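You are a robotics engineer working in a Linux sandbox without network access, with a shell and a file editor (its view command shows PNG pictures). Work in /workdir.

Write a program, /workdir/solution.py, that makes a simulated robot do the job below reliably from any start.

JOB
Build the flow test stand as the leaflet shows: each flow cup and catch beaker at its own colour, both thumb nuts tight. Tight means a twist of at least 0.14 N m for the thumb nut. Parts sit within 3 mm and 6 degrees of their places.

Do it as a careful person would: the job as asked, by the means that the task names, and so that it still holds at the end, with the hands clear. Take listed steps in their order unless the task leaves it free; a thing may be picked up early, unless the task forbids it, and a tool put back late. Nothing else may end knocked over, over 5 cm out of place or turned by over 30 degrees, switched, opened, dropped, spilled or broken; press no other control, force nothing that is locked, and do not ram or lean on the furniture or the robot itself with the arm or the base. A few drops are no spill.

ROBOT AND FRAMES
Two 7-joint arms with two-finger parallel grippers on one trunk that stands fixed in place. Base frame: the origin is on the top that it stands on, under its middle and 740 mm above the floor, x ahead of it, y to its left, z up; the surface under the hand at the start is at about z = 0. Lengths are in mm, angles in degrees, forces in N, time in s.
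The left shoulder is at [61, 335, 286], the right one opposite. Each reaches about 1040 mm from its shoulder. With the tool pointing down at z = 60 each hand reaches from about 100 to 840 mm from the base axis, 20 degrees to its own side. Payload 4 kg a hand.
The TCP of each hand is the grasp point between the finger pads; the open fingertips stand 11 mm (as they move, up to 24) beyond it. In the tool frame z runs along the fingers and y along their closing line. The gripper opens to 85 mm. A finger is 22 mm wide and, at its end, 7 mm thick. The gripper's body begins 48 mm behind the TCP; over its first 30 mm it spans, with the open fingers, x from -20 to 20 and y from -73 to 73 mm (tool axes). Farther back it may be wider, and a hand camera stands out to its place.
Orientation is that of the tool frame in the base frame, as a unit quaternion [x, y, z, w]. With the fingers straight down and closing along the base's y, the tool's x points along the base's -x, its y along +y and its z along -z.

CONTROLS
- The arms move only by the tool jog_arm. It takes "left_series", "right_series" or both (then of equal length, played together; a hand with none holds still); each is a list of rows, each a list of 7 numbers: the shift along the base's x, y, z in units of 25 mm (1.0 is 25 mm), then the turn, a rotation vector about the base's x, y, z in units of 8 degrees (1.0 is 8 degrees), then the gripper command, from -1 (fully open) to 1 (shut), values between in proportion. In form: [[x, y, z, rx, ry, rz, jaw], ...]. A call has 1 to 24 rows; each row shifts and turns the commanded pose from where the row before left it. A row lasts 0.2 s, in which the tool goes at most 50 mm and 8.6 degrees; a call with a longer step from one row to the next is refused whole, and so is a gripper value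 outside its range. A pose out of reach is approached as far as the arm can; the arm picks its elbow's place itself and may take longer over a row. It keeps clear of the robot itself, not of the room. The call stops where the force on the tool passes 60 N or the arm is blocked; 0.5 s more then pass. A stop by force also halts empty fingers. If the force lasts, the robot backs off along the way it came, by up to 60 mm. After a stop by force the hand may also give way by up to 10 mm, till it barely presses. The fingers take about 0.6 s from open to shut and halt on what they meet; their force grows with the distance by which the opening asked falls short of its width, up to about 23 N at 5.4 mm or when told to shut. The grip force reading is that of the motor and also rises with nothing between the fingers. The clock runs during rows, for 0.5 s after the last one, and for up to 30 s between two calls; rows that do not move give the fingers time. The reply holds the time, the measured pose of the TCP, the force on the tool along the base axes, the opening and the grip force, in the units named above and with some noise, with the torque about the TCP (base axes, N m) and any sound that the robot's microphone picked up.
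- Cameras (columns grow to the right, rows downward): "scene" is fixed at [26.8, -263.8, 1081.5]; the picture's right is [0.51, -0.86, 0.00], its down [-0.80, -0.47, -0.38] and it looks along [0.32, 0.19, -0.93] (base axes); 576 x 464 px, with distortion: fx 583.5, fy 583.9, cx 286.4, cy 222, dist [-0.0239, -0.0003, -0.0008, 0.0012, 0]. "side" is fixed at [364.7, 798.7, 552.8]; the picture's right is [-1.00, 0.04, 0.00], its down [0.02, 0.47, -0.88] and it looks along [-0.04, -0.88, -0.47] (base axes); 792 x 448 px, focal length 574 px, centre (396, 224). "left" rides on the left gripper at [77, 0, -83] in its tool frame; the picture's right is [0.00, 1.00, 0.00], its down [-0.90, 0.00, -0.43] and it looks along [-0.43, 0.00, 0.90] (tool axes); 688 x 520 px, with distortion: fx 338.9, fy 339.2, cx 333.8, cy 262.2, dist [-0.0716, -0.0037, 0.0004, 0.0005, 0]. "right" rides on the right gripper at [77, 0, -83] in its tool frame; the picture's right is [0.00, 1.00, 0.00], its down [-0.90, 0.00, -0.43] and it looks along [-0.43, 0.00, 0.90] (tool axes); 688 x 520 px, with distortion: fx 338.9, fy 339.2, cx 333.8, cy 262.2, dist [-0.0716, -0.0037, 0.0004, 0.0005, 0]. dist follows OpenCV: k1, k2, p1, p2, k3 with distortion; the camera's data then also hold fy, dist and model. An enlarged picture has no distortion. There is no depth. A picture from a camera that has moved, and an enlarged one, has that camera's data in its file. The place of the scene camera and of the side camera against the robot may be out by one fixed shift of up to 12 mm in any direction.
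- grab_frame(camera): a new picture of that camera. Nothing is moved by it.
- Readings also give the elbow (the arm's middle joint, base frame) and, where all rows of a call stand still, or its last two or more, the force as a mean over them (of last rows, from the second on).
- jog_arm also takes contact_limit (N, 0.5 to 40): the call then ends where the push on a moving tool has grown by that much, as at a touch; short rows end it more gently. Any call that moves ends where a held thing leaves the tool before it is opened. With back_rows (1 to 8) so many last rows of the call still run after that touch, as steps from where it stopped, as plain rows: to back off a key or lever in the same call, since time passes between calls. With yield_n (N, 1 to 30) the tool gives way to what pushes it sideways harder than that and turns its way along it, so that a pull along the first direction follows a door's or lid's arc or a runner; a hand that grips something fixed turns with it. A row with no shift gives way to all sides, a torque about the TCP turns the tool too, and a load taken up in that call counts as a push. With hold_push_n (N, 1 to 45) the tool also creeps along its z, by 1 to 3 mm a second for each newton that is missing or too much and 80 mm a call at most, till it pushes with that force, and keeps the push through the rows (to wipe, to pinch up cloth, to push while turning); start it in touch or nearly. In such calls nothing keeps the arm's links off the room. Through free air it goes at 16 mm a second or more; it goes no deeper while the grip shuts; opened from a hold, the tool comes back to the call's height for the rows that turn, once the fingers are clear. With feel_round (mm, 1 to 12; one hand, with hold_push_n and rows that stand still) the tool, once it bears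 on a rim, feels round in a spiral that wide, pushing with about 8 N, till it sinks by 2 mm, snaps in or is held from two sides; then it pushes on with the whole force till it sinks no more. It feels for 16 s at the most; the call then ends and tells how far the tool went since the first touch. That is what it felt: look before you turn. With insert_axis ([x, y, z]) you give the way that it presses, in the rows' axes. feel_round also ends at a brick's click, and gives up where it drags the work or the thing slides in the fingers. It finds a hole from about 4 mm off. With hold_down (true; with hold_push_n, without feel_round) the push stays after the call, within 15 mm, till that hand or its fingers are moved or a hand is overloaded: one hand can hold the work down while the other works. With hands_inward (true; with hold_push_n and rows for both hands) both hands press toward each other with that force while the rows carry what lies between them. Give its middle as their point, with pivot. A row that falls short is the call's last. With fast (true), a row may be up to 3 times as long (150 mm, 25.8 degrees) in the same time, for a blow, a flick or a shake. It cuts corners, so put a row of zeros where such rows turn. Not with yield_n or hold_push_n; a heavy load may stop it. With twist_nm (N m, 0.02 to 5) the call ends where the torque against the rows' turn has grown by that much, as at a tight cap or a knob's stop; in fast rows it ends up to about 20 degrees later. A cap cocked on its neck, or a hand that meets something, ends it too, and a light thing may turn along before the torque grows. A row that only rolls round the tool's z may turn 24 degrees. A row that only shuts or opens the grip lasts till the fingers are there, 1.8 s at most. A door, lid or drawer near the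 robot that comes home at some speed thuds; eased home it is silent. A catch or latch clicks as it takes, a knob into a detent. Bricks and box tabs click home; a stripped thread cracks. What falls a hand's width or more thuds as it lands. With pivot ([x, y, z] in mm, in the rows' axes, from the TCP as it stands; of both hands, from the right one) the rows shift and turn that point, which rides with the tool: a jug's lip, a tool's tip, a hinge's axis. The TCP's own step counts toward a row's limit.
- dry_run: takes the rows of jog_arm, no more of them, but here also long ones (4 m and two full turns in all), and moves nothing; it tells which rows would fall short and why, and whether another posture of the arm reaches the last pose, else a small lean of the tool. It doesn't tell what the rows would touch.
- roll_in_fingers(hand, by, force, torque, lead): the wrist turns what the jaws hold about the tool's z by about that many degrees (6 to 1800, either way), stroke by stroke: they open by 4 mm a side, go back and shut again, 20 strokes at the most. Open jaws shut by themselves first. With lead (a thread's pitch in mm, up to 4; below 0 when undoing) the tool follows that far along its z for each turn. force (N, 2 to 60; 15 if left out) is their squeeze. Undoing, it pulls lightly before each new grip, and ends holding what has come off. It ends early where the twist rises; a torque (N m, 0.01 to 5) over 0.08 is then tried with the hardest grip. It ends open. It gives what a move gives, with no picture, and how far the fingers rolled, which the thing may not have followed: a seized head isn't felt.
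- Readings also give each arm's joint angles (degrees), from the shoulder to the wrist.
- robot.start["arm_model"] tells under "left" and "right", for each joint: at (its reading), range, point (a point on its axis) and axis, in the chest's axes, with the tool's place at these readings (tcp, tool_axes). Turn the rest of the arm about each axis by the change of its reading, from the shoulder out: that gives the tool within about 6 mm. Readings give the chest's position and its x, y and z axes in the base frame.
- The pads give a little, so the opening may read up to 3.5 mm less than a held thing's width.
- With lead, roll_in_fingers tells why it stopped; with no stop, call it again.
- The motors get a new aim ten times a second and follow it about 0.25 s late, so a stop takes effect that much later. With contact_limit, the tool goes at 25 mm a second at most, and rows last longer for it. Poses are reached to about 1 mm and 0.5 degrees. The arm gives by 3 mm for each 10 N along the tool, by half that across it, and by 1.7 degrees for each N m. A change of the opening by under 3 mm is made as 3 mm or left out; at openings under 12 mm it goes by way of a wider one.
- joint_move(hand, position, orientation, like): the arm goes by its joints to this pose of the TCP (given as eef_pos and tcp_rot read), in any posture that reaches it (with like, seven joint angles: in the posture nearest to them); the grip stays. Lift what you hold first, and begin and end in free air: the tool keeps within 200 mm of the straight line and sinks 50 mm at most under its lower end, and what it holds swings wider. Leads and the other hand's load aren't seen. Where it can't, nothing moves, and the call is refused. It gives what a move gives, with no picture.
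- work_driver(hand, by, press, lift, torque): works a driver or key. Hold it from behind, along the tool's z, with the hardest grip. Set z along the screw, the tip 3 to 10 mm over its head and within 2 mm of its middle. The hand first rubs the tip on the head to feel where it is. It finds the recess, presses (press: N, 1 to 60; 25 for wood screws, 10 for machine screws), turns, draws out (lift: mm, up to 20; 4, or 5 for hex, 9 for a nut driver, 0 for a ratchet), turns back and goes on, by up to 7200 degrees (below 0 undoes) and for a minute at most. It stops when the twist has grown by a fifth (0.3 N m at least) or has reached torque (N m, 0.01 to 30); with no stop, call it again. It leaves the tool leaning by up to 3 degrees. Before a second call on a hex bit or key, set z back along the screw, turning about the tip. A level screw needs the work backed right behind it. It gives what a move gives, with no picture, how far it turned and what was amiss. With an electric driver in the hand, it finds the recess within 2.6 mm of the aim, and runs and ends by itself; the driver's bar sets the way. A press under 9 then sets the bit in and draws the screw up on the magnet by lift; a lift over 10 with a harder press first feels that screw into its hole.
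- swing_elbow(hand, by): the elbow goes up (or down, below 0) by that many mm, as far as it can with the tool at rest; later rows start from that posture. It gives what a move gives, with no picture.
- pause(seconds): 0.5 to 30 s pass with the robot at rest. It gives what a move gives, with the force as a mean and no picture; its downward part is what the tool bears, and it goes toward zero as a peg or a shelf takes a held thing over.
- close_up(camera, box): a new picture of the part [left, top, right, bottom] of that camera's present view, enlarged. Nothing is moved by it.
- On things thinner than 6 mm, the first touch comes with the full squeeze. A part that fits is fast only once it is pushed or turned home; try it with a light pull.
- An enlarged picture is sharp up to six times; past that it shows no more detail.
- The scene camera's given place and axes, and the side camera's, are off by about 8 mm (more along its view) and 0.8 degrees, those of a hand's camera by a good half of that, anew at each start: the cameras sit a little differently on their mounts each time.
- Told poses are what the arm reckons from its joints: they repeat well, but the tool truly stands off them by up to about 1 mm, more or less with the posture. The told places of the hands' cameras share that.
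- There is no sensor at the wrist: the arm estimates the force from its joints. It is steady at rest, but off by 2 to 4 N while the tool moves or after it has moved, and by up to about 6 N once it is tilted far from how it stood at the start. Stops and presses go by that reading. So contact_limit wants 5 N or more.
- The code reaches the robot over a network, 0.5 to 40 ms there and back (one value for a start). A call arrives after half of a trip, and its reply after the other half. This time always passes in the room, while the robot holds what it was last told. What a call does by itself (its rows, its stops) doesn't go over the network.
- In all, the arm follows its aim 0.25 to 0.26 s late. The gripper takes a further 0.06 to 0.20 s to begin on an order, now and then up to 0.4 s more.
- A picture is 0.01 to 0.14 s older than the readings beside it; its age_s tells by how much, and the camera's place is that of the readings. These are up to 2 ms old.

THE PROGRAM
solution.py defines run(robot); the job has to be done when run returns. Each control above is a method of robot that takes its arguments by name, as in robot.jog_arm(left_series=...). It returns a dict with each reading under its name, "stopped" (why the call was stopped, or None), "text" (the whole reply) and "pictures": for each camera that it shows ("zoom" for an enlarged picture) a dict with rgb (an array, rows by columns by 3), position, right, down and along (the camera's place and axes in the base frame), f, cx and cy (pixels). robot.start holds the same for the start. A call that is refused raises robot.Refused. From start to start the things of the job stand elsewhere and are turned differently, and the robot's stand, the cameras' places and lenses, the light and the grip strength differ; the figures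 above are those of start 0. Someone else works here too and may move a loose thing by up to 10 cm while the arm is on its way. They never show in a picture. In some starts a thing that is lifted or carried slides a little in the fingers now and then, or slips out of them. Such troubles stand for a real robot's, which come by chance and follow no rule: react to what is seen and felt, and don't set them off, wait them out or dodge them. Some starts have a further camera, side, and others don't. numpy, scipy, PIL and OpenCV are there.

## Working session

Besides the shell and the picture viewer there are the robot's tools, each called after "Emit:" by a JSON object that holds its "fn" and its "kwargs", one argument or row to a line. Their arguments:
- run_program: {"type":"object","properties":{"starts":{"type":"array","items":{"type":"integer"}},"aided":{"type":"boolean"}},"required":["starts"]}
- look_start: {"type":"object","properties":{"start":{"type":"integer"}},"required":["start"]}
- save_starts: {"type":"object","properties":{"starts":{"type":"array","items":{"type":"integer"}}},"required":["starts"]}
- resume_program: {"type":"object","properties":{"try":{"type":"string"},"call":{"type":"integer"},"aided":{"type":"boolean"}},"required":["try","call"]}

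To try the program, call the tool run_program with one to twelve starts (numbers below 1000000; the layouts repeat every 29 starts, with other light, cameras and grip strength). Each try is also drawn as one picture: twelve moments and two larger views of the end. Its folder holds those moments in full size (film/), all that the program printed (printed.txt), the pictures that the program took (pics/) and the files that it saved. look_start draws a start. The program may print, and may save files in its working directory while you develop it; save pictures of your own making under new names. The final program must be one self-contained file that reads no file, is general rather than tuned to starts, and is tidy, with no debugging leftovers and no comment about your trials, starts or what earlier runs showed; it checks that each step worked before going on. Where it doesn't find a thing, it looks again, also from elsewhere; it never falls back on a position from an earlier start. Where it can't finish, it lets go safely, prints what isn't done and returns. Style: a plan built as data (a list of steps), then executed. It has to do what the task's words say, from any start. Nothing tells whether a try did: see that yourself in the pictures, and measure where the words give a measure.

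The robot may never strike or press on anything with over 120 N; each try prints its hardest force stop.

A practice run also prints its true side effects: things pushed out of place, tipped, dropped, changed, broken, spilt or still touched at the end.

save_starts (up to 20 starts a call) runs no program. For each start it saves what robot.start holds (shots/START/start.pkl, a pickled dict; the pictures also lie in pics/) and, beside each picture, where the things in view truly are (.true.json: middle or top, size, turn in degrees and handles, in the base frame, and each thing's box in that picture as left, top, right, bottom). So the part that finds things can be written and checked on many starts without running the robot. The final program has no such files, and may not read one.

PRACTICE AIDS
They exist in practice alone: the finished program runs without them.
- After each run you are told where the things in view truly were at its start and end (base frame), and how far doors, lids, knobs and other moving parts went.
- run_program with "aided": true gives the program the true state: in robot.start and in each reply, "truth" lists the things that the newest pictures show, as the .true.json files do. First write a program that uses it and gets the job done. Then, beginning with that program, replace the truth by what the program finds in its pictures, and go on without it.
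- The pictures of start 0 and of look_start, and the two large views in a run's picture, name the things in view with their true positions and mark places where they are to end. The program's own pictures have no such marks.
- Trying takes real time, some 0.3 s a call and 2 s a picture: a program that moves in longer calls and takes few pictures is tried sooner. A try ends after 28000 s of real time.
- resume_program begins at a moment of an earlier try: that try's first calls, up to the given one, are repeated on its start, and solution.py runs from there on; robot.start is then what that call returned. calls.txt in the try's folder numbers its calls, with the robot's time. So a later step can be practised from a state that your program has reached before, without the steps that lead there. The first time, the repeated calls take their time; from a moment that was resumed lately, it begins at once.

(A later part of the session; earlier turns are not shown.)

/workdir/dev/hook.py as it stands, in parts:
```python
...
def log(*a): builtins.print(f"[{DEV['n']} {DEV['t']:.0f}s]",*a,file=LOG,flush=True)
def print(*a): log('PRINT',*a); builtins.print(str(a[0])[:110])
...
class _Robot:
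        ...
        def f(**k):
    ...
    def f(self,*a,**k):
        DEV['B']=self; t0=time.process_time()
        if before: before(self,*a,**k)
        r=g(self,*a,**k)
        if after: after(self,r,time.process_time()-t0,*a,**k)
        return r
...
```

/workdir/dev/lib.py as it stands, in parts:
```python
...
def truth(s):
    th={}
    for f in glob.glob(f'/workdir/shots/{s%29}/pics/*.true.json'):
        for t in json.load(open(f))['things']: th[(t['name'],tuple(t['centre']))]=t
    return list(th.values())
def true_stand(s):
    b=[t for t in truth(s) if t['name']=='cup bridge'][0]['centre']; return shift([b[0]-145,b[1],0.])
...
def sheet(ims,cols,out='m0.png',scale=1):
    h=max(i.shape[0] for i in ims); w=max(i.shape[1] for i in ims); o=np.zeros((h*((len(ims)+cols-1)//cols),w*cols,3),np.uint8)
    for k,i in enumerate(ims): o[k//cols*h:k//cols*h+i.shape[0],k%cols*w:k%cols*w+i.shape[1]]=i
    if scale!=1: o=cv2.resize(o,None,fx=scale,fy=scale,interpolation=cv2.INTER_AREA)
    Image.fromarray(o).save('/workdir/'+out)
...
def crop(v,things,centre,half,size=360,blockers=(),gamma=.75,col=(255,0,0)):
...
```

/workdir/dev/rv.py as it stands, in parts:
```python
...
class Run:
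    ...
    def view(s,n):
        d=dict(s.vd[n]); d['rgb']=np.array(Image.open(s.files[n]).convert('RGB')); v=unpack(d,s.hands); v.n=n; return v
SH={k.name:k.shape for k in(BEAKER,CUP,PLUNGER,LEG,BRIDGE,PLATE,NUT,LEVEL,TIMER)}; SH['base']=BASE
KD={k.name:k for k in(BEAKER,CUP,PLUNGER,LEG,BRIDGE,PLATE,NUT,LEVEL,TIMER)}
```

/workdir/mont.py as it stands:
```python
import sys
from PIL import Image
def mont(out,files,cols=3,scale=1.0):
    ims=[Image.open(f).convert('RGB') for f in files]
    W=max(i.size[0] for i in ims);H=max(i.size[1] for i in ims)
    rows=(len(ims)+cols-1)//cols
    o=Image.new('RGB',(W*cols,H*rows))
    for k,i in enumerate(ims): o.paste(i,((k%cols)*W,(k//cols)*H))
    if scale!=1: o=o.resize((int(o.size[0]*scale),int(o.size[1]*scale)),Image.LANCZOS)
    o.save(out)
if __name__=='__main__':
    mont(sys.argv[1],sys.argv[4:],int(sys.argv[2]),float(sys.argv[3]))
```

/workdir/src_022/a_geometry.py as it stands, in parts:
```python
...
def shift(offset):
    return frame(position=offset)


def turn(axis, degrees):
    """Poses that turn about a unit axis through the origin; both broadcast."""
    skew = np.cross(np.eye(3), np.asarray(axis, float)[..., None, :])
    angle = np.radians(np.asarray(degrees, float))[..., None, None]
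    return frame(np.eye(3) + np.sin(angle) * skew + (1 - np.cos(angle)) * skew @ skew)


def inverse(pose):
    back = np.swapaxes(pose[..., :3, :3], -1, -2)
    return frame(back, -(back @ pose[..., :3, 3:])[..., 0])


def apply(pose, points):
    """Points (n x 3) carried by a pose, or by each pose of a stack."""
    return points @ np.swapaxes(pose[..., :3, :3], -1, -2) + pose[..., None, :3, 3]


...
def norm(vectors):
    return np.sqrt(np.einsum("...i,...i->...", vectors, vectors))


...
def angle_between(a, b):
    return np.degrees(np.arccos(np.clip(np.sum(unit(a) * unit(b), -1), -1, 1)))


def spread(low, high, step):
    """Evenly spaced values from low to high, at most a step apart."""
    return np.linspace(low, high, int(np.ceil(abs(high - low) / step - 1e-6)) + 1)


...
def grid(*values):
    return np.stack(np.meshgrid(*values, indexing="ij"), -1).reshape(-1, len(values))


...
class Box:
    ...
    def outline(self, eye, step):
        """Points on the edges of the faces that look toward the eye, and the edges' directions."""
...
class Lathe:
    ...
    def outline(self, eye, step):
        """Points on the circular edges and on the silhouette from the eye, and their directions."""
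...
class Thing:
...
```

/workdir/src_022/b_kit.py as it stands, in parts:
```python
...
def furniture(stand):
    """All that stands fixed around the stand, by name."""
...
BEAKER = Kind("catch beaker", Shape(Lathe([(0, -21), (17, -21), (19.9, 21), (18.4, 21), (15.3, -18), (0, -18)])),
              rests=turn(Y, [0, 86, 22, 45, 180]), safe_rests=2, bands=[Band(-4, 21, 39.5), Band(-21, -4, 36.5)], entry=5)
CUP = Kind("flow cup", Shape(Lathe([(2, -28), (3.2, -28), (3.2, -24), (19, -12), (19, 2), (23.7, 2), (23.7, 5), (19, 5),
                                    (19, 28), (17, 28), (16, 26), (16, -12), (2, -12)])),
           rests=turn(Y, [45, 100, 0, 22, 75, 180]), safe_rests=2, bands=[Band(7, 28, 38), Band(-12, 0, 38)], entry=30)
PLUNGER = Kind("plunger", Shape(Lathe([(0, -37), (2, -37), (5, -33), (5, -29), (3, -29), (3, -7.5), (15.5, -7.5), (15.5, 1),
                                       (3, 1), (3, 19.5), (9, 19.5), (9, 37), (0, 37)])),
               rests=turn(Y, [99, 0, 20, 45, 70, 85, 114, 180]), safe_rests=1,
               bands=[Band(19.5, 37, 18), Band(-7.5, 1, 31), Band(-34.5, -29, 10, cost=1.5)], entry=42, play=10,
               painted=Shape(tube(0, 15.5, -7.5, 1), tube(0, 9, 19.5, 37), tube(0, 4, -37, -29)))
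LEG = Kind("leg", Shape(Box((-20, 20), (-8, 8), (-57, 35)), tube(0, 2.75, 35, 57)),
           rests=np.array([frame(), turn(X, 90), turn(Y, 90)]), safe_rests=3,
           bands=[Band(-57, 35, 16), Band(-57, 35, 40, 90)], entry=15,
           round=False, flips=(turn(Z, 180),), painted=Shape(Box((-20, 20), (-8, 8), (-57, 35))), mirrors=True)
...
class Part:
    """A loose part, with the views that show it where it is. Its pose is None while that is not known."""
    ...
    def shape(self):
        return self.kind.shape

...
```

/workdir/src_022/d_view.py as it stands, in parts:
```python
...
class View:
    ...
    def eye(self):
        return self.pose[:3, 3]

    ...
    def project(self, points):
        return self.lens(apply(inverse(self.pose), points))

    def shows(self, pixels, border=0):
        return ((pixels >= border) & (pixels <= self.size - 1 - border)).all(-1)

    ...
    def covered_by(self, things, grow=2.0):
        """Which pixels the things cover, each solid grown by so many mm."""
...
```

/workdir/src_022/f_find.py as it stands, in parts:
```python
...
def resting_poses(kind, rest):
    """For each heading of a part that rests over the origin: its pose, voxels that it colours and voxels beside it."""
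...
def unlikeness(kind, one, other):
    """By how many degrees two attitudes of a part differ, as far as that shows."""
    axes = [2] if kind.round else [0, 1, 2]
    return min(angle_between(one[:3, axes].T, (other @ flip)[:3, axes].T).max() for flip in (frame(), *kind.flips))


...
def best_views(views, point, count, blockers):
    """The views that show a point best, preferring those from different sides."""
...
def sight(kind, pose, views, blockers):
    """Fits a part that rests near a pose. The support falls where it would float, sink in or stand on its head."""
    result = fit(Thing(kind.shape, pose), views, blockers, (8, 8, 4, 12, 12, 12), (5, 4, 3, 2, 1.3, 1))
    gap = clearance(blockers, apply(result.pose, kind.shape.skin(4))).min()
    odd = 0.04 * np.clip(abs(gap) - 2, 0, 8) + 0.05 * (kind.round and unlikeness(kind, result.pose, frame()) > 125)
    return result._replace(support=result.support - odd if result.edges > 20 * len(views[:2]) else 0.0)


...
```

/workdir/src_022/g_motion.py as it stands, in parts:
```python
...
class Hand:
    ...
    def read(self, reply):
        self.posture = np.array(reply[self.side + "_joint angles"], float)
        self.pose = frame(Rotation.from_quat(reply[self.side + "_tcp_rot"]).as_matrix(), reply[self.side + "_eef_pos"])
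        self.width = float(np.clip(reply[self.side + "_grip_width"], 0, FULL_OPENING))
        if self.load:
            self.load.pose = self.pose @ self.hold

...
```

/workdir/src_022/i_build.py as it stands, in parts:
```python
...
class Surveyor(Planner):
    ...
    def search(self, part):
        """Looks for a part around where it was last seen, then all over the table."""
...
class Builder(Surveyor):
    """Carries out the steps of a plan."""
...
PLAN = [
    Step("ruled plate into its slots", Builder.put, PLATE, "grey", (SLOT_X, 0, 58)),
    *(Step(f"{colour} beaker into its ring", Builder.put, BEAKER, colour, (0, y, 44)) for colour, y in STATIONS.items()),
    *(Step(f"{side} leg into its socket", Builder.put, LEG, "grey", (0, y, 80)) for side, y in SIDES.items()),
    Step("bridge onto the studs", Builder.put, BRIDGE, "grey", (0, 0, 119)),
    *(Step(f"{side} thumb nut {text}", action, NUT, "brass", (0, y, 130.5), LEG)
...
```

```bash
cd /workdir && cat dev/t32.py; cat dev/lib.py; grep -n 'found' runs/022_start78/log.txt | head; python3 - <<'E'
exec(open('/workdir/dev/rv.py').read())
R=Run('022_start78')
print([f['views'] for f in R.finds])
E
```

```text
exec(open('dev/rv.py').read())
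R=Run(sys.argv[1]); p=apply(R.stand,np.array([eval(sys.argv[2])],float))[0]; half=float(sys.argv[3]); ims=[]
vs=[R.view(n) for n in sorted(R.vd) if int(sys.argv[4])<=n<=int(sys.argv[5])]
for v in best_views(vs,p,4,[]):
    im=crop(v,[],p,half,330); cv2.putText(im,str(v.n),(3,14),0,.45,(255,255,0)); ims.append(im)
sheet(ims,4)
import pickle,time,sys,glob,json,os
from PIL import Image
for _f in sorted(glob.glob('/workdir/src/*.py')): exec(compile(open(_f).read(),_f,'exec'))
np.set_printoptions(precision=2,suppress=True,linewidth=190)
def truth(s):
    th={}
    for f in glob.glob(f'/workdir/shots/{s%29}/pics/*.true.json'):
        for t in json.load(open(f))['things']: th[(t['name'],tuple(t['centre']))]=t
    return list(th.values())
def true_stand(s):
    b=[t for t in truth(s) if t['name']=='cup bridge'][0]['centre']; return shift([b[0]-145,b[1],0.])
class H:
    def __init__(s,side): s.side=side; s.mount=frame()
def unpack(d,hands):
    v=View.__new__(View)
    for k in('rgb','told','focal','centre','distortion','size'): setattr(v,k,d[k])
    v.mask=None; v.hand=hands[d['side']]; v.fingers=Thing(gripper(round(d['width'])),d['tool']); return v
def load_survey(s):
    d=pickle.load(open(sorted(glob.glob(f'/workdir/runs/*_start{s}/survey.pkl'))[-1],'rb')); hands={h:H(h) for h in('left','right')}
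    return hands,[unpack(v,hands) for v in d['cal']],[unpack(v,hands) for v in d['survey']],d['stand']
def sheet(ims,cols,out='m0.png',scale=1):
    h=max(i.shape[0] for i in ims); w=max(i.shape[1] for i in ims); o=np.zeros((h*((len(ims)+cols-1)//cols),w*cols,3),np.uint8)
    for k,i in enumerate(ims): o[k//cols*h:k//cols*h+i.shape[0],k%cols*w:k%cols*w+i.shape[1]]=i
    if scale!=1: o=cv2.resize(o,None,fx=scale,fy=scale,interpolation=cv2.INTER_AREA)
    Image.fromarray(o).save('/workdir/'+out)
def overlay(v,things,blockers=(),im=None,col=(255,0,0),scale=1,dense=False):
    im=(v.rgb if im is None else im).copy()
    if im.shape[1]==v.rgb.shape[1] and scale!=1: im=cv2.resize(im,None,fx=scale,fy=scale,interpolation=cv2.INTER_CUBIC)
    for t in things:
        p,_=visible_edges(t,v,blockers)
        for u in (v.project(apply(t.pose,p))+.5)*scale-.5:
            x,y=np.rint(u).astype(int); im[max(y,0):y+1+(scale>2),max(x,0):x+1+(scale>2)]=col
    return im
def crop(v,things,centre,half,size=360,blockers=(),gamma=.75,col=(255,0,0)):
    u=v.project(np.array([centre]))[0]; r=half*v.focal[0]/((np.array(centre)-v.eye)@v.pose[:3,2]); k=size/2/r
    M=np.array([[k,0,size/2-k*u[0]],[0,k,size/2-k*u[1]]]); im=cv2.warpAffine(v.rgb,M,(size,size),flags=cv2.INTER_CUBIC)
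    im=(255*(im/255.)**gamma).astype(np.uint8)
    for t in things:
        p,_=visible_edges(t,v,blockers)
        for x,y in np.rint(v.project(apply(t.pose,p))*k+M[:,2]).astype(int):
            if 0<=x<size and 0<=y<size: im[y:y+2,x:x+2]=col
    return im
def calibrated(s):
    hands,cal,sur,stand=load_survey(s)
    st=[calibrate(hands[h],stand,[v for v in cal if v.hand.side==h]) for h in hands]
    for v in cal+sur: v.__dict__.pop('hidden',None)
    st=[calibrate(hands[h],x[0],[v for v in cal if v.hand.side==h],[v for v in sur if v.hand.side==h]) for h,x in zip(hands,st)]
    for v in cal+sur: v.__dict__.pop('hidden',None)
    return hands,cal,sur,displaced(st[0][0],motion_between(st[0][0],st[1][0])/2),st
def ready(s):
    hands,cal,sur,_=load_survey(s); m,stand=pickle.load(open(f'/workdir/dev/cal{s}.pkl','rb'))
    for h in hands: hands[h].mount=m[h]
    return cal,sur,stand
KIND={'stand leg':'leg','cup bridge':'bridge','catch beaker':'beaker','flow cup':'cup','cup plunger':'plunger','ruled plate':'plate'}
1:[65 145s] found 18v 43s gr plat [25, -390, 44] t0 | pu beak [62, -235, 30] t0 | gr beak [-258, -162, 21] t0 | or beak [139, -235, 30] t0 | bl beak [-33, -212, 30] t0 | gr leg [181, -314, 66] t0 | gr leg [44, -315, 66] t0 | gr brid [145, 0, 23] t0 | br nut [-78, -287, 17] t0 | br nut [-35, -315, 16] t0 | pu cup [-13, 235, 39] t0 | gr cup [139, 236, 39] t0 | or cup [-188, 259, 28] t0 | bl cup [63, 235, 39] t0 | gr plun [-165, 144, 37] t0 | gr plun [48, 411, 25] t99 | gr plun [-37, 300, 24] t98 | gr plun [85, 294, 24] t100 | re time [134, 412, 47] t0 | li leve [-174, 366, 8] t0
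42:[121 289s] found 4v 2s pu beak [8, -269, 30] t0
392:[548 1406s] found 4v 3s gr plun [49, 411, 25] t99
536:[675 1709s] found 4v 0s gr plun NONE
537:[687 1739s] found 8v 1s gr plun NONE
538:[739 1832s] found 12v 1s gr plun NONE
539:[765 1876s] found 17v 3s gr plun NONE
540:[794 1932s] found 22v 3s gr plun NONE
704:[1010 2346s] found 12v 1s gr plun NONE
705:[1032 2393s] found 17v 3s gr plun NONE
[[28, 31, 34, 38, 41, 44, 47, 50, 56, 59, 62, 65, 5, 8, 11, 17, 20, 23], [109, 112, 118, 121], [539, 542, 545, 548], [665, 668, 671, 675], [665, 668, 671, 675, 678, 681, 684, 687], [691, 697, 703, 707, 711, 714, 718, 721, 724, 730, 733, 739], [691, 697, 703, 707, 711, 714, 718, 721, 724, 730, 733, 739, 745, 749, 753, 760, 765], [691, 697, 703, 707, 711, 714, 718, 721, 724, 730, 733, 739, 745, 749, 753, 760, 765, 772, 776, 780, 789, 794], [973, 976, 979, 982, 985, 989, 992, 995, 1001, 1004, 1007, 1010], [973, 976, 979, 982, 985, 989, 992, 995, 1001, 1004, 1007, 1010, 1014, 1019, 1023, 1029, 1032], [973, 976, 979, 982, 985, 989, 992, 995, 1001, 1004, 1007, 1010, 1014, 1019, 1023, 1029, 1032, 1035, 1038, 1043, 1050, 1053], [1058, 1064, 1070, 1074, 1078, 1081, 1085, 1088, 1091, 1097, 1100, 1106], [1058, 1064, 1070, 1074, 1078, 1081, 1085, 1088, 1091, 1097, 1100, 1106, 1112, 1116, 1120, 1126, 1132], [1058, 1064, 1070, 1074, 1078, 1081, 1085, 1088, 1091, 1097, 1100, 1106, 1112, 1116, 1120, 1126, 1132, 1137, 1142, 1145, 1149, 1155], [1160, 1163, 1166, 1169, 1172, 1176, 1179, 1182, 1188, 1191, 1194, 1197], [1160, 1163, 1166, 1169, 1172, 1176, 1179, 1182, 1188, 1191, 1194, 1197, 1201, 1206, 1210, 1216, 1219], [1160, 1163, 1166, 1169, 1172, 1176, 1179, 1182, 1188, 1191, 1194, 1197, 1201, 1206, 1210, 1216, 1219, 1222, 1225, 1232, 1239, 1242], [1246, 1252, 1258, 1262, 1266, 1269, 1273, 1276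, 1279, 1285, 1288, 1294], [1246, 1252, 1258, 1262, 1266, 1269, 1273, 1276, 1279, 1285, 1288, 1294, 1300, 1304, 1308, 1314, 1320], [1246, 1252, 1258, 1262, 1266, 1269, 1273, 1276, 1279, 1285, 1288, 1294, 1300, 1304, 1308, 1314, 1320, 1326, 1330, 1335, 1339, 1345], [1349, 1352, 1355, 1358, 1361, 1365, 1368, 1371, 1377, 1380, 1383, 1386], [1349, 1352, 1355, 1358, 1361, 1365, 1368, 1371, 1377, 1380, 1383, 1386, 1390, 1394, 1397, 1403, 1406], [1349, 1352, 1355, 1358, 1361, 1365, 1368, 1371, 1377, 1380, 1383, 1386, 1390, 1394, 1397, 1403, 1406, 1409, 1412, 1418, 1425, 1429], [1433, 1439, 1445, 1449, 1453, 1456, 1460, 1463, 1466, 1472, 1475, 1481], [1433, 1439, 1445, 1449, 1453, 1456, 1460, 1463, 1466, 1472, 1475, 1481, 1487, 1491, 1495, 1501, 1507], [1433, 1439, 1445, 1449, 1453, 1456, 1460, 1463, 1466, 1472, 1475, 1481, 1487, 1491, 1495, 1501, 1507, 1513, 1517, 1521, 1528, 1531], [1534, 1537, 1540, 1543, 1546, 1550, 1553, 1556, 1562, 1565, 1568, 1571], [1534, 1537, 1540, 1543, 1546, 1550, 1553, 1556, 1562, 1565, 1568, 1571, 1575, 1580, 1584, 1590, 1593], [1534, 1537, 1540, 1543, 1546, 1550, 1553, 1556, 1562, 1565, 1568, 1571, 1575, 1580, 1584, 1590, 1593, 1596, 1599, 1606, 1613, 1616], [1620, 1626, 1632, 1636, 1640, 1643, 1647, 1650, 1653, 1659, 1662, 1668], [1620, 1626, 1632, 1636, 1640, 1643, 1647, 1650, 1653, 1659, 1662, 1668, 1674, 1677, 1681, 1687, 1692], [1620, 1626, 1632, 1636, 1640, 1643, 1647, 1650, 1653, 1659, 1662, 1668, 1674, 1677, 1681, 1687, 1692, 1697, 1701, 1705, 1711, 1714], [1718, 1721, 1724, 1727, 1730, 1734, 1737, 1740, 1746, 1749, 1752, 1755], [1718, 1721, 1724, 1727, 1730, 1734, 1737, 1740, 1746, 1749, 1752, 1755, 1759, 1764, 1768, 1774, 1777], [1718, 1721, 1724, 1727, 1730, 1734, 1737, 1740, 1746, 1749, 1752, 1755, 1759, 1764, 1768, 1774, 1777, 1780, 1783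, 1790, 1797, 1800], [1804, 1810, 1816, 1820, 1824, 1827, 1831, 1834, 1837, 1843, 1846, 1852], [1804, 1810, 1816, 1820, 1824, 1827, 1831, 1834, 1837, 1843, 1846, 1852, 1858, 1862, 1866, 1872, 1877], [1804, 1810, 1816, 1820, 1824, 1827, 1831, 1834, 1837, 1843, 1846, 1852, 1858, 1862, 1866, 1872, 1877, 1882, 1886, 1889, 1893, 1899], [1904, 1907, 1910, 1913, 1916, 1920, 1923, 1926, 1932, 1935, 1938, 1941], [1904, 1907, 1910, 1913, 1916, 1920, 1923, 1926, 1932, 1935, 1938, 1941, 1945, 1949, 1952, 1958, 1961], [1904, 1907, 1910, 1913, 1916, 1920, 1923, 1926, 1932, 1935, 1938, 1941, 1945, 1949, 1952, 1958, 1961, 1964, 1967, 1973, 1980, 1984], [1988, 1994, 2000, 2004, 2008, 2011, 2015, 2018, 2021, 2027, 2030, 2036], [1988, 1994, 2000, 2004, 2008, 2011, 2015, 2018, 2021, 2027, 2030, 2036, 2042, 2046, 2050, 2056, 2061], [1988, 1994, 2000, 2004, 2008, 2011, 2015, 2018, 2021, 2027, 2030, 2036, 2042, 2046, 2050, 2056, 2061, 2066, 2070, 2074, 2080, 2083]]
```

```bash
cd /workdir && python3 dev/t32.py 022_start78 "(-34,77,38)" 90 660 800 && cp m0.png m1.png && python3 dev/t32.py 022_start74 "(0,-29,130)" 70 740 900 && python3 mont.py m2.png 1 1 m1.png m0.png
```

```text
(no output)
```

View /workdir/m2.png

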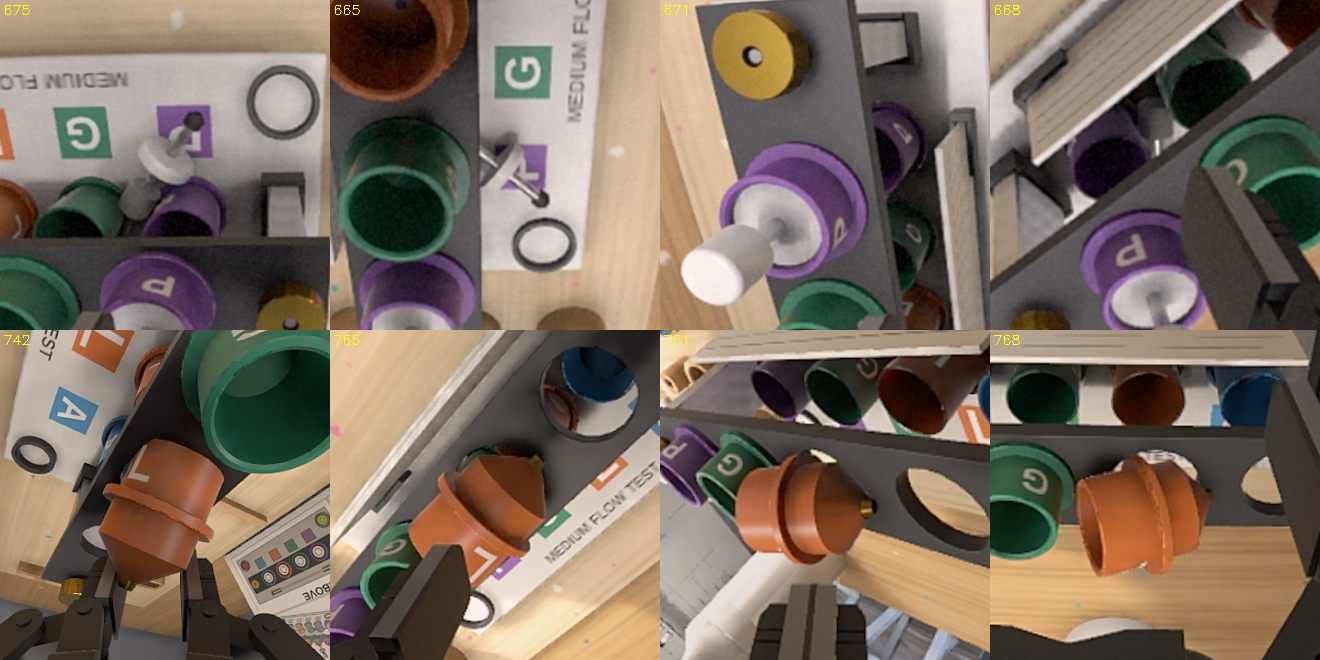

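```bash
cd /workdir && ls runs/022_start76 | grep -v '^c0\|^c1'; cat > dev/t42.py <<'E'
exec(open('dev/rv.py').read())
R=Run(sys.argv[1]); name=sys.argv[2]
for f in R.fits:
  if name in f['name'] and f['who']=='confirm' and f['n'][0]==int(sys.argv[3]):
    v=R.view(f['n'][0]); kind=KD[f['name']]; bl=list(furniture(R.stand).values())+[Thing(SH[n],p) for n,p in f['blockers']]
    t0=time.time(); res=[]
    for tilt in (0,45,75,100,135,180):
        for h in (range(0,360,30) if tilt%180 else [0]):
            pose=shift(f['pose'][:3,3])@turn(Z,h)@turn(Y,tilt)
            r=sight(kind,pose,[v],bl); res.append((r.support,tilt,h,r))
    res.sort(key=lambda r:-r[0]); print(time.time()-t0)
    for s,t,h,r in res[:10]: print(round(s,2),t,h,r.edges,r.pose[:3,2],apply(inverse(R.stand),r.pose[None,:3,3]))
    sheet([crop(v,[Thing(kind.shape,r.pose)],f['pose'][:3,3],50,220) for s,t,h,r in res[:6]],6); break
E
python3 dev/t42.py 022_start74 cup 519; grep -n 'confirm cup' runs/022_start74/log.txt | cut -c1-100; python3 - <<'E'
exec(open('/workdir/dev/lib.py').read())
for t in truth(74):
    if 'cup' in t['name'] and 'flow' in t['name']: print(t)
print(true_stand(74)[:3,3])
E
```

```text
calls.txt
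film
film.png
finds.pkl
fits.pkl
log.txt
moves.txt
pics
printed.txt
solution.py
start.pkl
states.pkl
views.pkl
0.9148478507995605
0.53 75 330 354 [ 0.8  -0.53  0.27] [[-171.44  260.65   22.23]]
0.44 45 270 328 [ 0.04 -0.67  0.74] [[-171.19  259.59   23.21]]
0.42 75 300 324 [ 0.5  -0.81  0.3 ] [[-171.24  262.29   18.77]]
0.42 45 300 326 [ 0.29 -0.56  0.78] [[-170.54  256.53   26.24]]
0.42 100 330 269 [ 0.88 -0.45 -0.16] [[-170.72  257.7    26.81]]
0.41 75 270 320 [ 0.01 -0.97  0.23] [[-170.29  259.85   22.56]]
0.41 75 30 263 [0.83 0.49 0.26] [[-173.39  261.45   21.84]]
0.39 100 300 344 [ 0.47 -0.85 -0.24] [[-171.04  258.35   24.69]]
0.36 100 120 271 [-0.47  0.87 -0.12] [[-172.88  262.81   21.32]]
0.36 100 270 355 [-0.01 -0.97 -0.24] [[-171.77  260.07   22.83]]
335:[474 1210s]     confirm cup 1v sup 0.89 n 323 [-0.2 -1.3 -0.   0.   0.1 -0. ]
359:[498 1251s]     confirm cup 1v sup 0.75 n 322 [-0.4  0.3 -0.  -0.  -0.   0. ]
381:[519 1288s]     confirm cup 1v sup 0.48 n 358 [-0.  -0.3 -0.  -0.  -0.  -0. ]
382:[519 1288s]     confirm cup 1v sup 0.52 n 353 [-0.1 -0.1  0.  -0.   0.   0.1]
503:[671 1626s]     confirm cup 1v sup 0.43 n 334 [ 0.6 -1.3  0.   0.   0.   0. ]
504:[671 1626s]     confirm cup 1v sup 0.45 n 348 [ 0.2 -1.   0.   0.  -0.  -0. ]
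509:[691 1678s]     confirm cup 1v sup 0.45 n 358 [-0.1  0.5  0.   0.  -0.  -0. ]
510:[691 1678s]     confirm cup 1v sup 0.43 n 357 [ 0.1 -0.  -0.  -0.  -0.  -0. ]
{'name': 'flow cup', 'centre': [335.0, 245.0, 39.0], 'size': [48.0, 45.0, 56.0], 'yaw': -90.0, 'tilt': 0, 'foot_top_z': [11.0, 67.0], 'box': [227, 11, 291, 79]}
{'name': 'flow cup', 'centre': [487.0, 245.0, 39.0], 'size': [48.0, 45.0, 56.0], 'yaw': -90.0, 'tilt': 0, 'foot_top_z': [11.0, 67.0], 'box': [248, 202, 298, 256]}
{'name': 'flow cup', 'centre': [185.0, 265.0, 22.0], 'size': [48.0, 45.0, 56.0], 'yaw': -112.0, 'tilt': 46, 'foot_top_z': [-21.0, 64.0]}
{'name': 'flow cup', 'centre': [411.0, 245.0, 39.0], 'size': [48.0, 45.0, 56.0], 'yaw': -90.0, 'tilt': 0, 'foot_top_z': [11.0, 67.0], 'box': [238, 115, 295, 173]}
[348.  10.   0.]
```

View /workdir/m0.png

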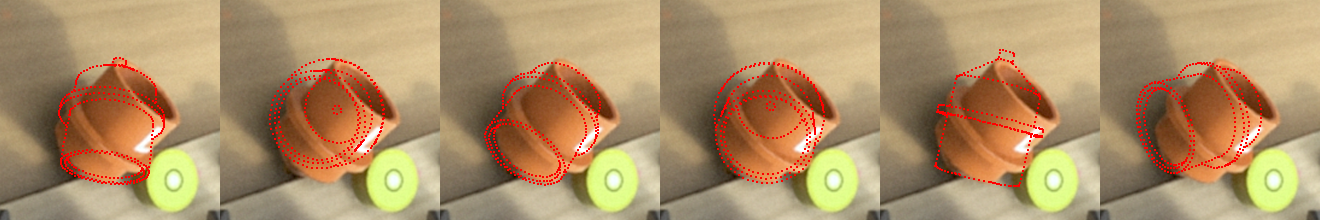

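```bash
cd /workdir && cat > dev/t43.py <<'E'
exec(open('dev/rv.py').read())
parts=[Part(s.kind,s.colour) for s in PLAN if s.action is Builder.put]
NM={'catch beaker':BEAKER,'flow cup':CUP,'cup plunger':PLUNGER,'stand leg':LEG}
for d in sorted(glob.glob('runs/0[12][128]_start*')):
    if not os.path.exists(d+'/finds.pkl'): continue
    R=Run(os.path.basename(d)); s=int(d.split('start')[1]); st=R.states[0]; out=[]
    for t in truth(s):
        if t['name'] in NM and t['tilt']>10 and NM[t['name']] in (CUP,BEAKER):
            c=apply(inverse(true_stand(s)),np.array([t['centre']],float))[0]
            cand=[(norm(apply(inverse(R.stand),T[None,:3,3])[0]-c),angle_between(T[:3,2],Z)) for p,T in zip(parts,st['poses']) if p.kind is NM[t['name']] and T is not None]
            e,a=min(cand); out.append(f"{t['name'][-4:]} t{t['tilt']}/{a:.0f} e{e:.1f}")
    print(d[5:],s%29,' | '.join(out))
E
python3 dev/t43.py; python3 - <<'E'
exec(open('/workdir/dev/lib.py').read())
for s in range(29): print(s,[(t['name'][-4:],t['tilt']) for t in truth(s) if t['tilt']>10 and t['name'] in('flow cup','catch beaker')],end='; ')
E
```

```text
018_start29 0  cup t46/47 e1.2
018_start30 1  cup t75/77 e2.0 |  cup t45/46 e0.9
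018_start32 3 aker t21/23 e0.9
018_start33 4 
018_start34 5 
018_start35 6 
018_start36 7 
021_start61 3 aker t21/23 e0.7
021_start62 4 
021_start63 5 
021_start65 7 
021_start67 9 aker t86/87 e1.6 |  cup t46/47 e0.6 |  cup t45/47 e0.7
021_start69 11 
021_start71 13 aker t87/86 e1.0
022_start74 16  cup t46/75 e10.4
022_start76 18 
022_start77 19 aker t88/89 e1.3
022_start78 20 
022_start79 21 
022_start91 4 
022_start98 11 
0 [(' cup', 46)]; 1 [(' cup', 75), (' cup', 45)]; 2 [(' cup', 46)]; 3 [('aker', 21)]; 4 []; 5 []; 6 []; 7 []; 8 []; 9 [('aker', 86), (' cup', 46), (' cup', 45)]; 10 []; 11 []; 12 [(' cup', 46)]; 13 [('aker', 87)]; 14 []; 15 []; 16 [(' cup', 46)]; 17 []; 18 []; 19 [('aker', 88)]; 20 []; 21 []; 22 [(' cup', 46)]; 23 [(' cup', 46)]; 24 [('aker', 88)]; 25 []; 26 []; 27 []; 28 [(' cup', 45)]; 
```

```bash
cd /workdir && cat > dev/scan.py <<'E'
def edge_images(view, known, slack):
    """For each of eight directions, how much more of an edge there is near each pixel than is usual around it."""
    rows, columns = np.gradient(np.log(cv2.GaussianBlur(view.rgb.astype(np.float32), (0, 0), 0.8) + 15), axis=(0, 1))
    slopes = np.array([norm(rows * float(np.cos(angle)) - columns * float(np.sin(angle))) for angle in np.arange(8) * np.pi / 8])
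    edges = np.clip(slopes / 0.05 - 0.4, 0, 1) * (slopes > 0.9 * slopes.max(0))
    near = ndimage.gaussian_filter(ndimage.maximum_filter(edges, (1, slack, slack)), (0, slack / 3, slack / 3))
    return (near - ndimage.uniform_filter(near, (1, 6 * slack, 6 * slack))) * ~(view.hidden | view.covered_by(known))


def scan(kind, rests, spots, views, known):
    """Tries a part on each spot of a floor, at each heading of the rests, by its edges alone. Yields the best poses first."""
    poses = np.array([pose for rest in rests for pose, _, _ in resting_poses(kind, rest)])
    _, patches = np.unique((spots - spots.min(0)) // 70, axis=0, return_inverse=True)
    scores = np.zeros((len(poses), len(spots)))
    for view in views:
        images = edge_images(view, known, 1 + 2 * round(2 * view.focal[0] / norm(spots - view.eye).mean()))
        for patch, (pose, score) in product(patches == np.unique(patches)[:, None], zip(poses, scores)):
            middle = spots[patch].mean(0)
            points, tangents = kind.shape.outline(apply(inverse(shift(middle) @ pose), view.eye[None])[0], 5)
            points, tangents = apply(pose, points), tangents @ pose[:3, :3].T
            dx, dy = (view.project(middle + points + tangents) - view.project(middle + points)).T
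            pixels = view.project(spots[patch, None] + points).clip(0, view.size - 1).round().astype(int)
            found = images[np.rint(np.arctan2(dy, dx) * 8 / np.pi).astype(int) % 8, pixels[..., 1], pixels[..., 0]]
            score[patch] += (found * view.shows(pixels, 1)).sum(1) / np.sqrt(len(points))
    while scores.max() > 0:
        index, spot = np.unravel_index(scores.argmax(), scores.shape)
        yield shift(spots[spot]) @ poses[index], scores.max()
        alike = np.array([unlikeness(kind, poses[index], pose) < 25 for pose in poses])
        scores[np.ix_(alike, norm(spots - spots[spot]) < 10)] = 0
E
cat > dev/t44.py <<'E'
exec(open('dev/rv.py').read()); exec(open('dev/scan.py').read())
parts=[Part(s.kind,s.colour) for s in PLAN if s.action is Builder.put]
def test(run,kind,ns,area,z,rests,skip,K=8):
    R=Run(run); vs=[R.view(n) for n in ns]; st=[s for s in R.states if s['n']<=max(ns[0],R.states[0]['n'])][-1]
    spots=apply(R.stand,grid(spread(*area[0],4),spread(*area[1],4),[z]))
    known=[Thing(p.shape,T) for p,T in zip(parts,st['poses']) if T is not None and not (p.kind is kind and p.colour==skip and norm(T[:3,3]-spots.mean(0))<45)]
    bl=list(furniture(R.stand).values())+known; t0=time.time(); res=[]
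    for pose,sc in islice(scan(kind,rests,spots,vs,known),K):
        t1=time.time(); near=best_views(vs,pose[:3,3],5,known) or vs; r=sight(kind,pose,near,bl); res.append((r,near[0]))
        print(f'{sc:.1f} sup {r.support:.2f} n {r.edges} {len(near)}v',apply(inverse(R.stand),r.pose[None,:3,3])[0].round(),'tilt',angle_between(r.pose[:3,2],Z).round(),f'{t1-t0:.1f}s')
    print(); return [crop(v,[Thing(kind.shape,r.pose)],r.pose[:3,3],55,165) for r,v in res]
if __name__=='__main__':
  ims=test('022_start74',CUP,[519],((-188,-156),(244,276)),0,range(6),'orange')
  ims+=test('022_start74',CUP,[671],((76,108),(432,464)),9,range(6),'orange')
  ims+=test('022_start78',PLUNGER,[665,668,671,675],((-90,60),(-165,165)),23,[0],'grey')
  ims+=test('022_start74',CUP,[742,761,765,768],((-27,27),(-158,158)),123,[0,1],'orange')
  sheet(ims,8)
E
python3 dev/t44.py
```

```text
2.5 sup 0.76 n 355 1v [-162.  255.   21.] tilt 50.0 0.5s
1.9 sup 0.25 n 337 1v [-187.  250.   26.] tilt 76.0 0.5s
1.7 sup 0.41 n 326 1v [-171.  263.   19.] tilt 73.0 0.5s
1.7 sup 0.48 n 322 1v [-166.  247.   24.] tilt 15.0 0.5s
1.5 sup 0.43 n 320 1v [-168.  265.   21.] tilt 76.0 0.6s
1.5 sup 0.46 n 357 1v [-160.  257.   21.] tilt 75.0 0.6s
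1.5 sup 0.43 n 337 1v [-166.  254.   23.] tilt 107.0 0.6s
1.4 sup 0.15 n 271 1v [-171.  272.   16.] tilt 100.0 0.6s

1.2 sup 0.33 n 327 1v [ 90. 457.  32.] tilt 97.0 0.4s
1.2 sup 0.38 n 233 1v [108. 420.  31.] tilt 103.0 0.4s
1.2 sup 0.23 n 248 1v [ 75. 466.  33.] tilt 102.0 0.4s
1.2 sup 0.33 n 338 1v [100. 443.  38.] tilt 27.0 0.4s
1.1 sup 0.32 n 290 1v [ 96. 450.  36.] tilt 23.0 0.5s
1.0 sup 0.18 n 269 1v [ 86. 465.  32.] tilt 43.0 0.5s
1.0 sup 0.52 n 236 1v [ 92. 453.  30.] tilt 80.0 0.5s
1.0 sup 0.26 n 336 1v [ 77. 459.  32.] tilt 101.0 0.5s

3.3 sup 0.69 n 368 2v [-35.  77.  38.] tilt 98.0 7.3s
3.0 sup 0.26 n 428 2v [-70. 129.  37.] tilt 103.0 7.3s
2.7 sup 0.30 n 429 2v [-55. -54.  41.] tilt 96.0 7.4s
2.5 sup 0.29 n 449 2v [-59. 129.  42.] tilt 90.0 7.4s
2.4 sup 0.30 n 438 2v [-63.  53.  40.] tilt 97.0 7.5s
2.3 sup 0.35 n 429 2v [-46.  76.  36.] tilt 99.0 7.6s
2.2 sup 0.29 n 434 2v [-54. -85.  39.] tilt 98.0 7.6s
2.1 sup 0.33 n 452 2v [-63. 123.  40.] tilt 94.0 7.7s

1.9 sup 0.41 n 680 3v [ -4.  13. 144.] tilt 45.0 5.0s
1.9 sup 0.28 n 581 3v [ -19. -121.  143.] tilt 45.0 5.0s
1.8 sup 0.32 n 688 3v [-21. -10. 146.] tilt 45.0 5.1s
1.8 sup 0.36 n 746 3v [ -3. -53. 145.] tilt 49.0 5.1s
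1.7 sup 0.32 n 829 4v [-12. -25. 143.] tilt 45.0 5.2s
1.7 sup 0.28 n 800 3v [-23. -13. 146.] tilt 101.0 5.3s
1.7 sup 0.26 n 662 3v [ -24. -109.  145.] tilt 40.0 5.3s
1.7 sup 0.30 n 767 3v [-27.  -2. 144.] tilt 42.0 5.4s
```

View /workdir/m0.png

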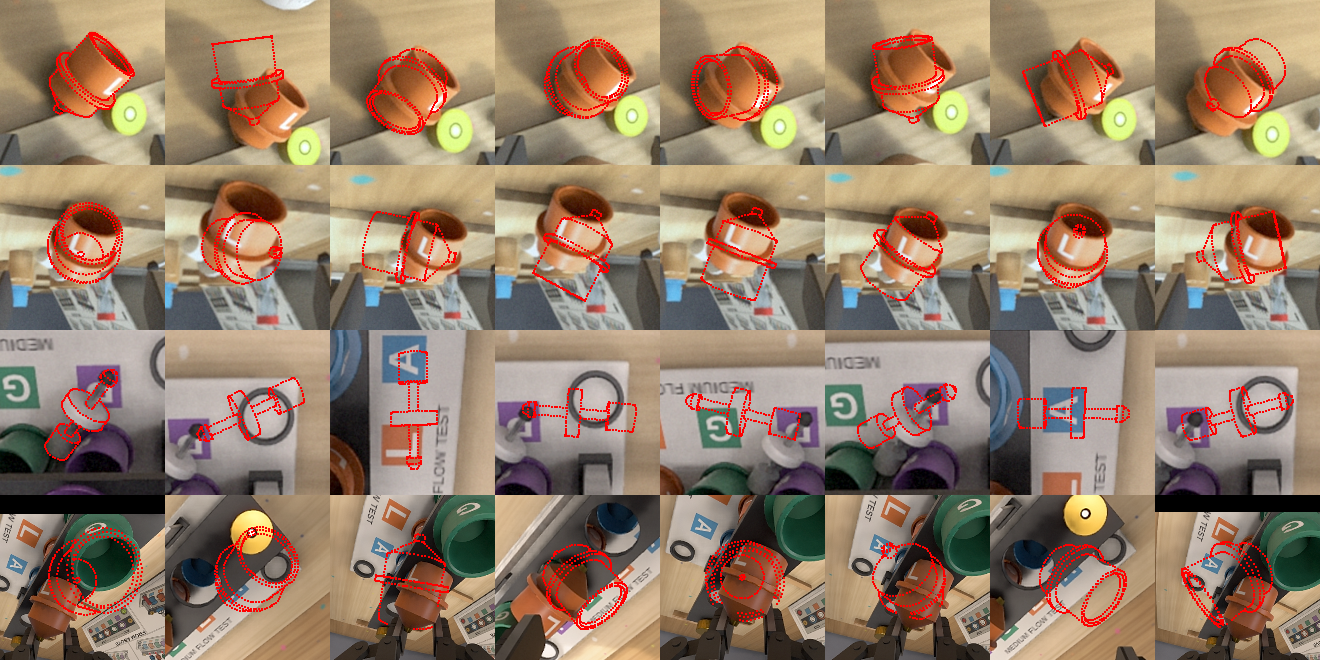

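```bash
cd /workdir && cat > dev/t45.py <<'E'
import re,glob,sys,numpy as np,collections
C=collections.defaultdict(list); Hd=collections.defaultdict(list); W=collections.defaultdict(list); M=collections.defaultdict(list); N=collections.defaultdict(list)
for d in sorted(glob.glob('runs/'+sys.argv[1]+'_start*')):
    L=open(d+'/log.txt').read().split('\n'); last=None; fresh=False; w=None; low=False; tries=0
    for i,l in enumerate(L):
        m=re.search(r'(confirm|firm|slid) (\w+) (\d)v sup ([\d.]+) n (\d+)',l)
        if 'STEP' in l:
            if tries: N[kind].append(tries)
            tries=0
        if m and m[1]=='confirm': last=(m[2],float(m[4])); kind=m[2]
        p=re.search(r' w ([\d.]+) open',l)
        if p: w=float(p[1])
        if 'reached True' in l and last: C[last[0]].append(last[1]); fresh=True; W[last[0]].append(round(float(l.split()[-1])-w,1)); best=0
        if m and m[1]!='confirm' and fresh:
            best=max(best,float(m[4]))
            if m[1]=='slid': Hd[m[2]].append(best); fresh=False
        if 'lowered' in l: low=True; tries+=1
        if 'gauge misfit' in l and low: M[kind].append(float(l.split('misfit')[1].split()[0])); low=False
for k in C:
    q=lambda a:np.sort(a)[:7].tolist()+['med',float(np.median(a))]
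    print(k,len(C[k]),'\n  confirm',q(C[k]),'\n  hold',q(Hd[k]),'\n  width',np.sort(W[k])[[0,1,2,3,len(W[k])//2,-3,-2,-1]].tolist(),'\n  misfit>2.5',[x for x in sorted(M[k]) if x>2.5],'tries',dict(collections.Counter(N[k])))
E
python3 dev/t45.py '02[12]'
```

```text
plate 14 
  confirm [0.92, 0.92, 0.93, 0.95, 0.96, 0.97, 0.97, 'med', 0.975] 
  hold [0.57, 0.67, 0.69, 0.76, 0.8, 0.82, 0.83, 'med', 0.85] 
  width [-0.3, -0.3, -0.3, -0.2, -0.2, -0.1, -0.1, -0.1] 
  misfit>2.5 [2.8, 3.3, 4.5, 4.9, 16.0, 16.5, 16.9, 17.1, 17.3, 18.3, 61.1] tries {1: 8, 3: 1, 4: 1, 2: 4}
beaker 58 
  confirm [0.63, 0.64, 0.7, 0.71, 0.71, 0.72, 0.72, 'med', 0.81] 
  hold [0.69, 0.73, 0.75, 0.76, 0.76, 0.77, 0.79, 'med', 0.85] 
  width [-2.1, -1.9, -1.9, -1.8, -0.4, 0.2, 0.3, 0.3] 
  misfit>2.5 [2.6, 2.7, 2.7, 2.7, 3.0, 3.1, 3.7, 3.8, 4.0, 4.2, 49.3] tries {1: 51, 2: 5}
leg 34 
  confirm [0.61, 0.73, 0.74, 0.75, 0.77, 0.77, 0.78, 'med', 0.915] 
  hold [0.66, 0.83, 0.84, 0.86, 0.86, 0.87, 0.87, 'med', 0.94] 
  width [-0.1, -0.1, -0.1, -0.1, 0.0, 0.3, 0.3, 0.7] 
  misfit>2.5 [2.8, 4.9, 5.0, 59.7, 60.3, 60.6, 60.6, 61.1] tries {1: 23, 2: 6}
bridge 14 
  confirm [0.96, 0.96, 0.96, 0.96, 0.97, 0.97, 0.97, 'med', 0.97] 
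  hold [0.95, 0.95, 0.96, 0.96, 0.97, 0.97, 0.97, 'med', 0.975] 
  width [-0.2, -0.1, -0.1, -0.1, 0.0, 0.0, 0.0, 0.1] 
  misfit>2.5 [] tries {1: 14}
nut 32 
  confirm [0.8, 0.82, 0.85, 0.86, 0.87, 0.88, 0.89, 'med', 0.91] 
  hold [0.89, 0.89, 0.9, 0.91, 0.91, 0.91, 0.92, 'med', 0.945] 
  width [-1.8, -1.7, -1.7, -1.7, -1.1, 0.4, 0.4, 0.5] 
  misfit>2.5 [2.8, 2.9, 3.3, 3.4, 3.7, 4.1, 4.9, 52.2, 53.0] tries {1: 23, 2: 5}
cup 56 
  confirm [0.43, 0.52, 0.65, 0.67, 0.67, 0.69, 0.7, 'med', 0.79] 
  hold [0.34, 0.5, 0.67, 0.72, 0.72, 0.74, 0.76, 'med', 0.81] 
  width [-2.1, -2.0, -2.0, -2.0, -0.5, 0.1, 0.1, 2.4] 
  misfit>2.5 [2.6, 2.6, 2.6, 2.7, 2.7, 2.8, 3.1, 3.5, 3.6, 4.1, 4.7, 9.1, 12.8, 16.1, 16.7, 21.0, 79.2] tries {1: 53, 2: 1, 4: 1, 5: 1}
plunger 77 
  confirm [0.55, 0.56, 0.61, 0.62, 0.63, 0.63, 0.63, 'med', 0.72] 
  hold [0.59, 0.59, 0.59, 0.61, 0.62, 0.63, 0.63, 'med', 0.71] 
  width [-1.3, -0.8, -0.7, -0.6, -0.3, 0.0, 0.0, 0.0] 
  misfit>2.5 [2.6, 2.6, 2.6, 2.7, 2.8, 2.9, 3.0, 3.3, 3.5, 3.5, 3.5, 3.5, 3.5, 4.0, 4.1, 4.3, 4.3, 4.4, 4.5, 4.6, 4.6, 5.2, 5.4, 5.5, 5.8, 6.1, 6.2, 6.2, 6.3, 6.8, 7.1, 9.0, 10.0, 10.7, 11.3, 84.3, 86.3, 86.6, 86.7, 86.7, 86.8, 86.9, 86.9, 87.1, 87.3, 87.3, 87.6, 87.6, 87.8, 87.9, 87.9, 88.2, 88.7, 88.7, 89.0, 89.2, 89.6] tries {2: 21, 3: 7, 1: 19, 4: 3, 7: 1}
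timer 13 
  confirm [0.74, 0.78, 0.8, 0.82, 0.82, 0.83, 0.83, 'med', 0.83] 
  hold [0.77, 0.8, 0.84, 0.86, 0.87, 0.89, 0.89, 'med', 0.89] 
  width [-0.5, -0.4, -0.4, -0.4, -0.3, 0.0, 0.0, 0.0] 
  misfit>2.5 [2.7, 51.2] tries {1: 11, 2: 1}
level 11 
  confirm [0.81, 0.88, 0.89, 0.89, 0.92, 0.92, 0.93, 'med', 0.92] 
  hold [0.91, 0.94, 0.94, 0.95, 0.96, 0.96, 0.97, 'med', 0.96] 
  width [-0.3, 0.0, 0.1, 0.1, 0.2, 0.5, 0.5, 0.5] 
  misfit>2.5 [] tries {1: 11}
```

```bash
cd /workdir && for d in runs/02[12]_start*; do awk '/STEP/{p=($0~/ruled plate/)} p' $d/log.txt | grep -E 'lowered|gauge misfit|SLIDE' | awk -v d=$(basename $d) '/lowered/{l=$0; getline; print d, l, $0} /SLIDE/{print "   slide"}' | sed -E 's/\[[0-9]+ [0-9]+s\]//g; s/ +/ /g' | cut -c1-130; done
```

```text
021_start61 lowered 0.1 off [ 0.25 -0.4 ] gauge misfit 2.8 [ 0.5 -1. 0.9 -0.8 -0.1 -0. ]
021_start62 lowered -0.2 off [0.6 0.65] gauge misfit 1.6 [ 0.8 -0. 0.2 0. 0.6 0.2]
021_start63 lowered -0.1 off [ 0.05 -0.54] gauge misfit 2.2 [ 0.4 0.4 1. -0.6 -0. -0. ]
021_start65 lowered -0.1 off [ 0.62 -0.39] gauge misfit 61.1 [-0.2 0.7 60.5 0.3 -0.2 -0. ]
021_start65 lowered 0.2 off [-0.14 0.02] gauge misfit 4.9 [ 0.1 0.4 2. 1.6 -0. 0. ]
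 slide
021_start65 lowered 0.3 off [-0.05 0.13] gauge misfit 2.5 [ 0.1 0.2 1.3 -0.6 -0.1 -0. ]
021_start67 lowered 0.2 off [-0.2 -0.48] gauge misfit 0.9 [-0. -0.4 0.3 -0.2 0.2 0. ]
021_start69 lowered 0.7 off [-0.02 -0.24] gauge misfit 4.5 [ 0.2 -0.9 1.6 -1.4 0.3 -0. ]
 slide
021_start69 lowered 12.9 off [0.62 0.97] gauge misfit 16.5 [ 0.5 1.7 9.8 3.6 -0. -0. ]
 slide
021_start69 lowered 13.1 off [0.77 1.1 ] gauge misfit 16.9 [ 0.6 2.6 12. 2.5 0.1 -0.2]
 slide
021_start69 lowered 0.8 off [ 0.26 -0.36] gauge misfit 3.3 [ 0.6 -0.8 1.8 -0.8 0.4 -0. ]
021_start71 lowered 8.2 off [0.27 0.32] gauge misfit 17.1 [0.6 2.3 8.8 4.4 0.1 0.1]
 slide
021_start71 lowered -0.4 off [ 0.12 -0.98] gauge misfit 1.3 [ 0. -0.5 0.8 0.2 -0. -0.1]
022_start74 lowered 0.5 off [0.34 0.12] gauge misfit 1.4 [ 0.4 -0.1 0.8 -0.3 0.1 0. ]
022_start76 lowered 0.6 off [0.26 1.11] gauge misfit 1.1 [ 0.3 0.4 0.8 -0.1 0.1 -0. ]
022_start77 lowered 7.9 off [0.73 0.4 ] gauge misfit 18.3 [1. 3. 9.3 4.6 0.1 0.1]
 slide
022_start77 lowered 0.0 off [0.48 0.17] gauge misfit 1.3 [ 0.4 0.1 0.6 -0.3 0.1 0. ]
022_start78 lowered -0.0 off [0.62 0.36] gauge misfit 0.6 [ 0.4 0.2 0.1 -0. 0.1 0.1]
022_start79 lowered 0.3 off [-0.09 0.29] gauge misfit 2.3 [ 0.1 0. 1.2 -0.6 0.1 -0. ]
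022_start91 lowered 11.0 off [0.39 0.57] gauge misfit 16.0 [0.6 2. 8.7 3.9 0.1 0.2]
 slide
022_start91 lowered -0.2 off [ 0.4 -0.04] gauge misfit 1.1 [ 0.2 -0.2 -0.8 0.1 0. 0. ]
022_start98 lowered 7.7 off [0.72 0.04] gauge misfit 17.3 [0.7 2.7 8.3 4.6 0.3 0.1]
 slide
022_start98 lowered -0.0 off [0.4 0.11] gauge misfit 0.5 [ 0.2 0.2 -0.1 -0.1 -0. 0.1]
```

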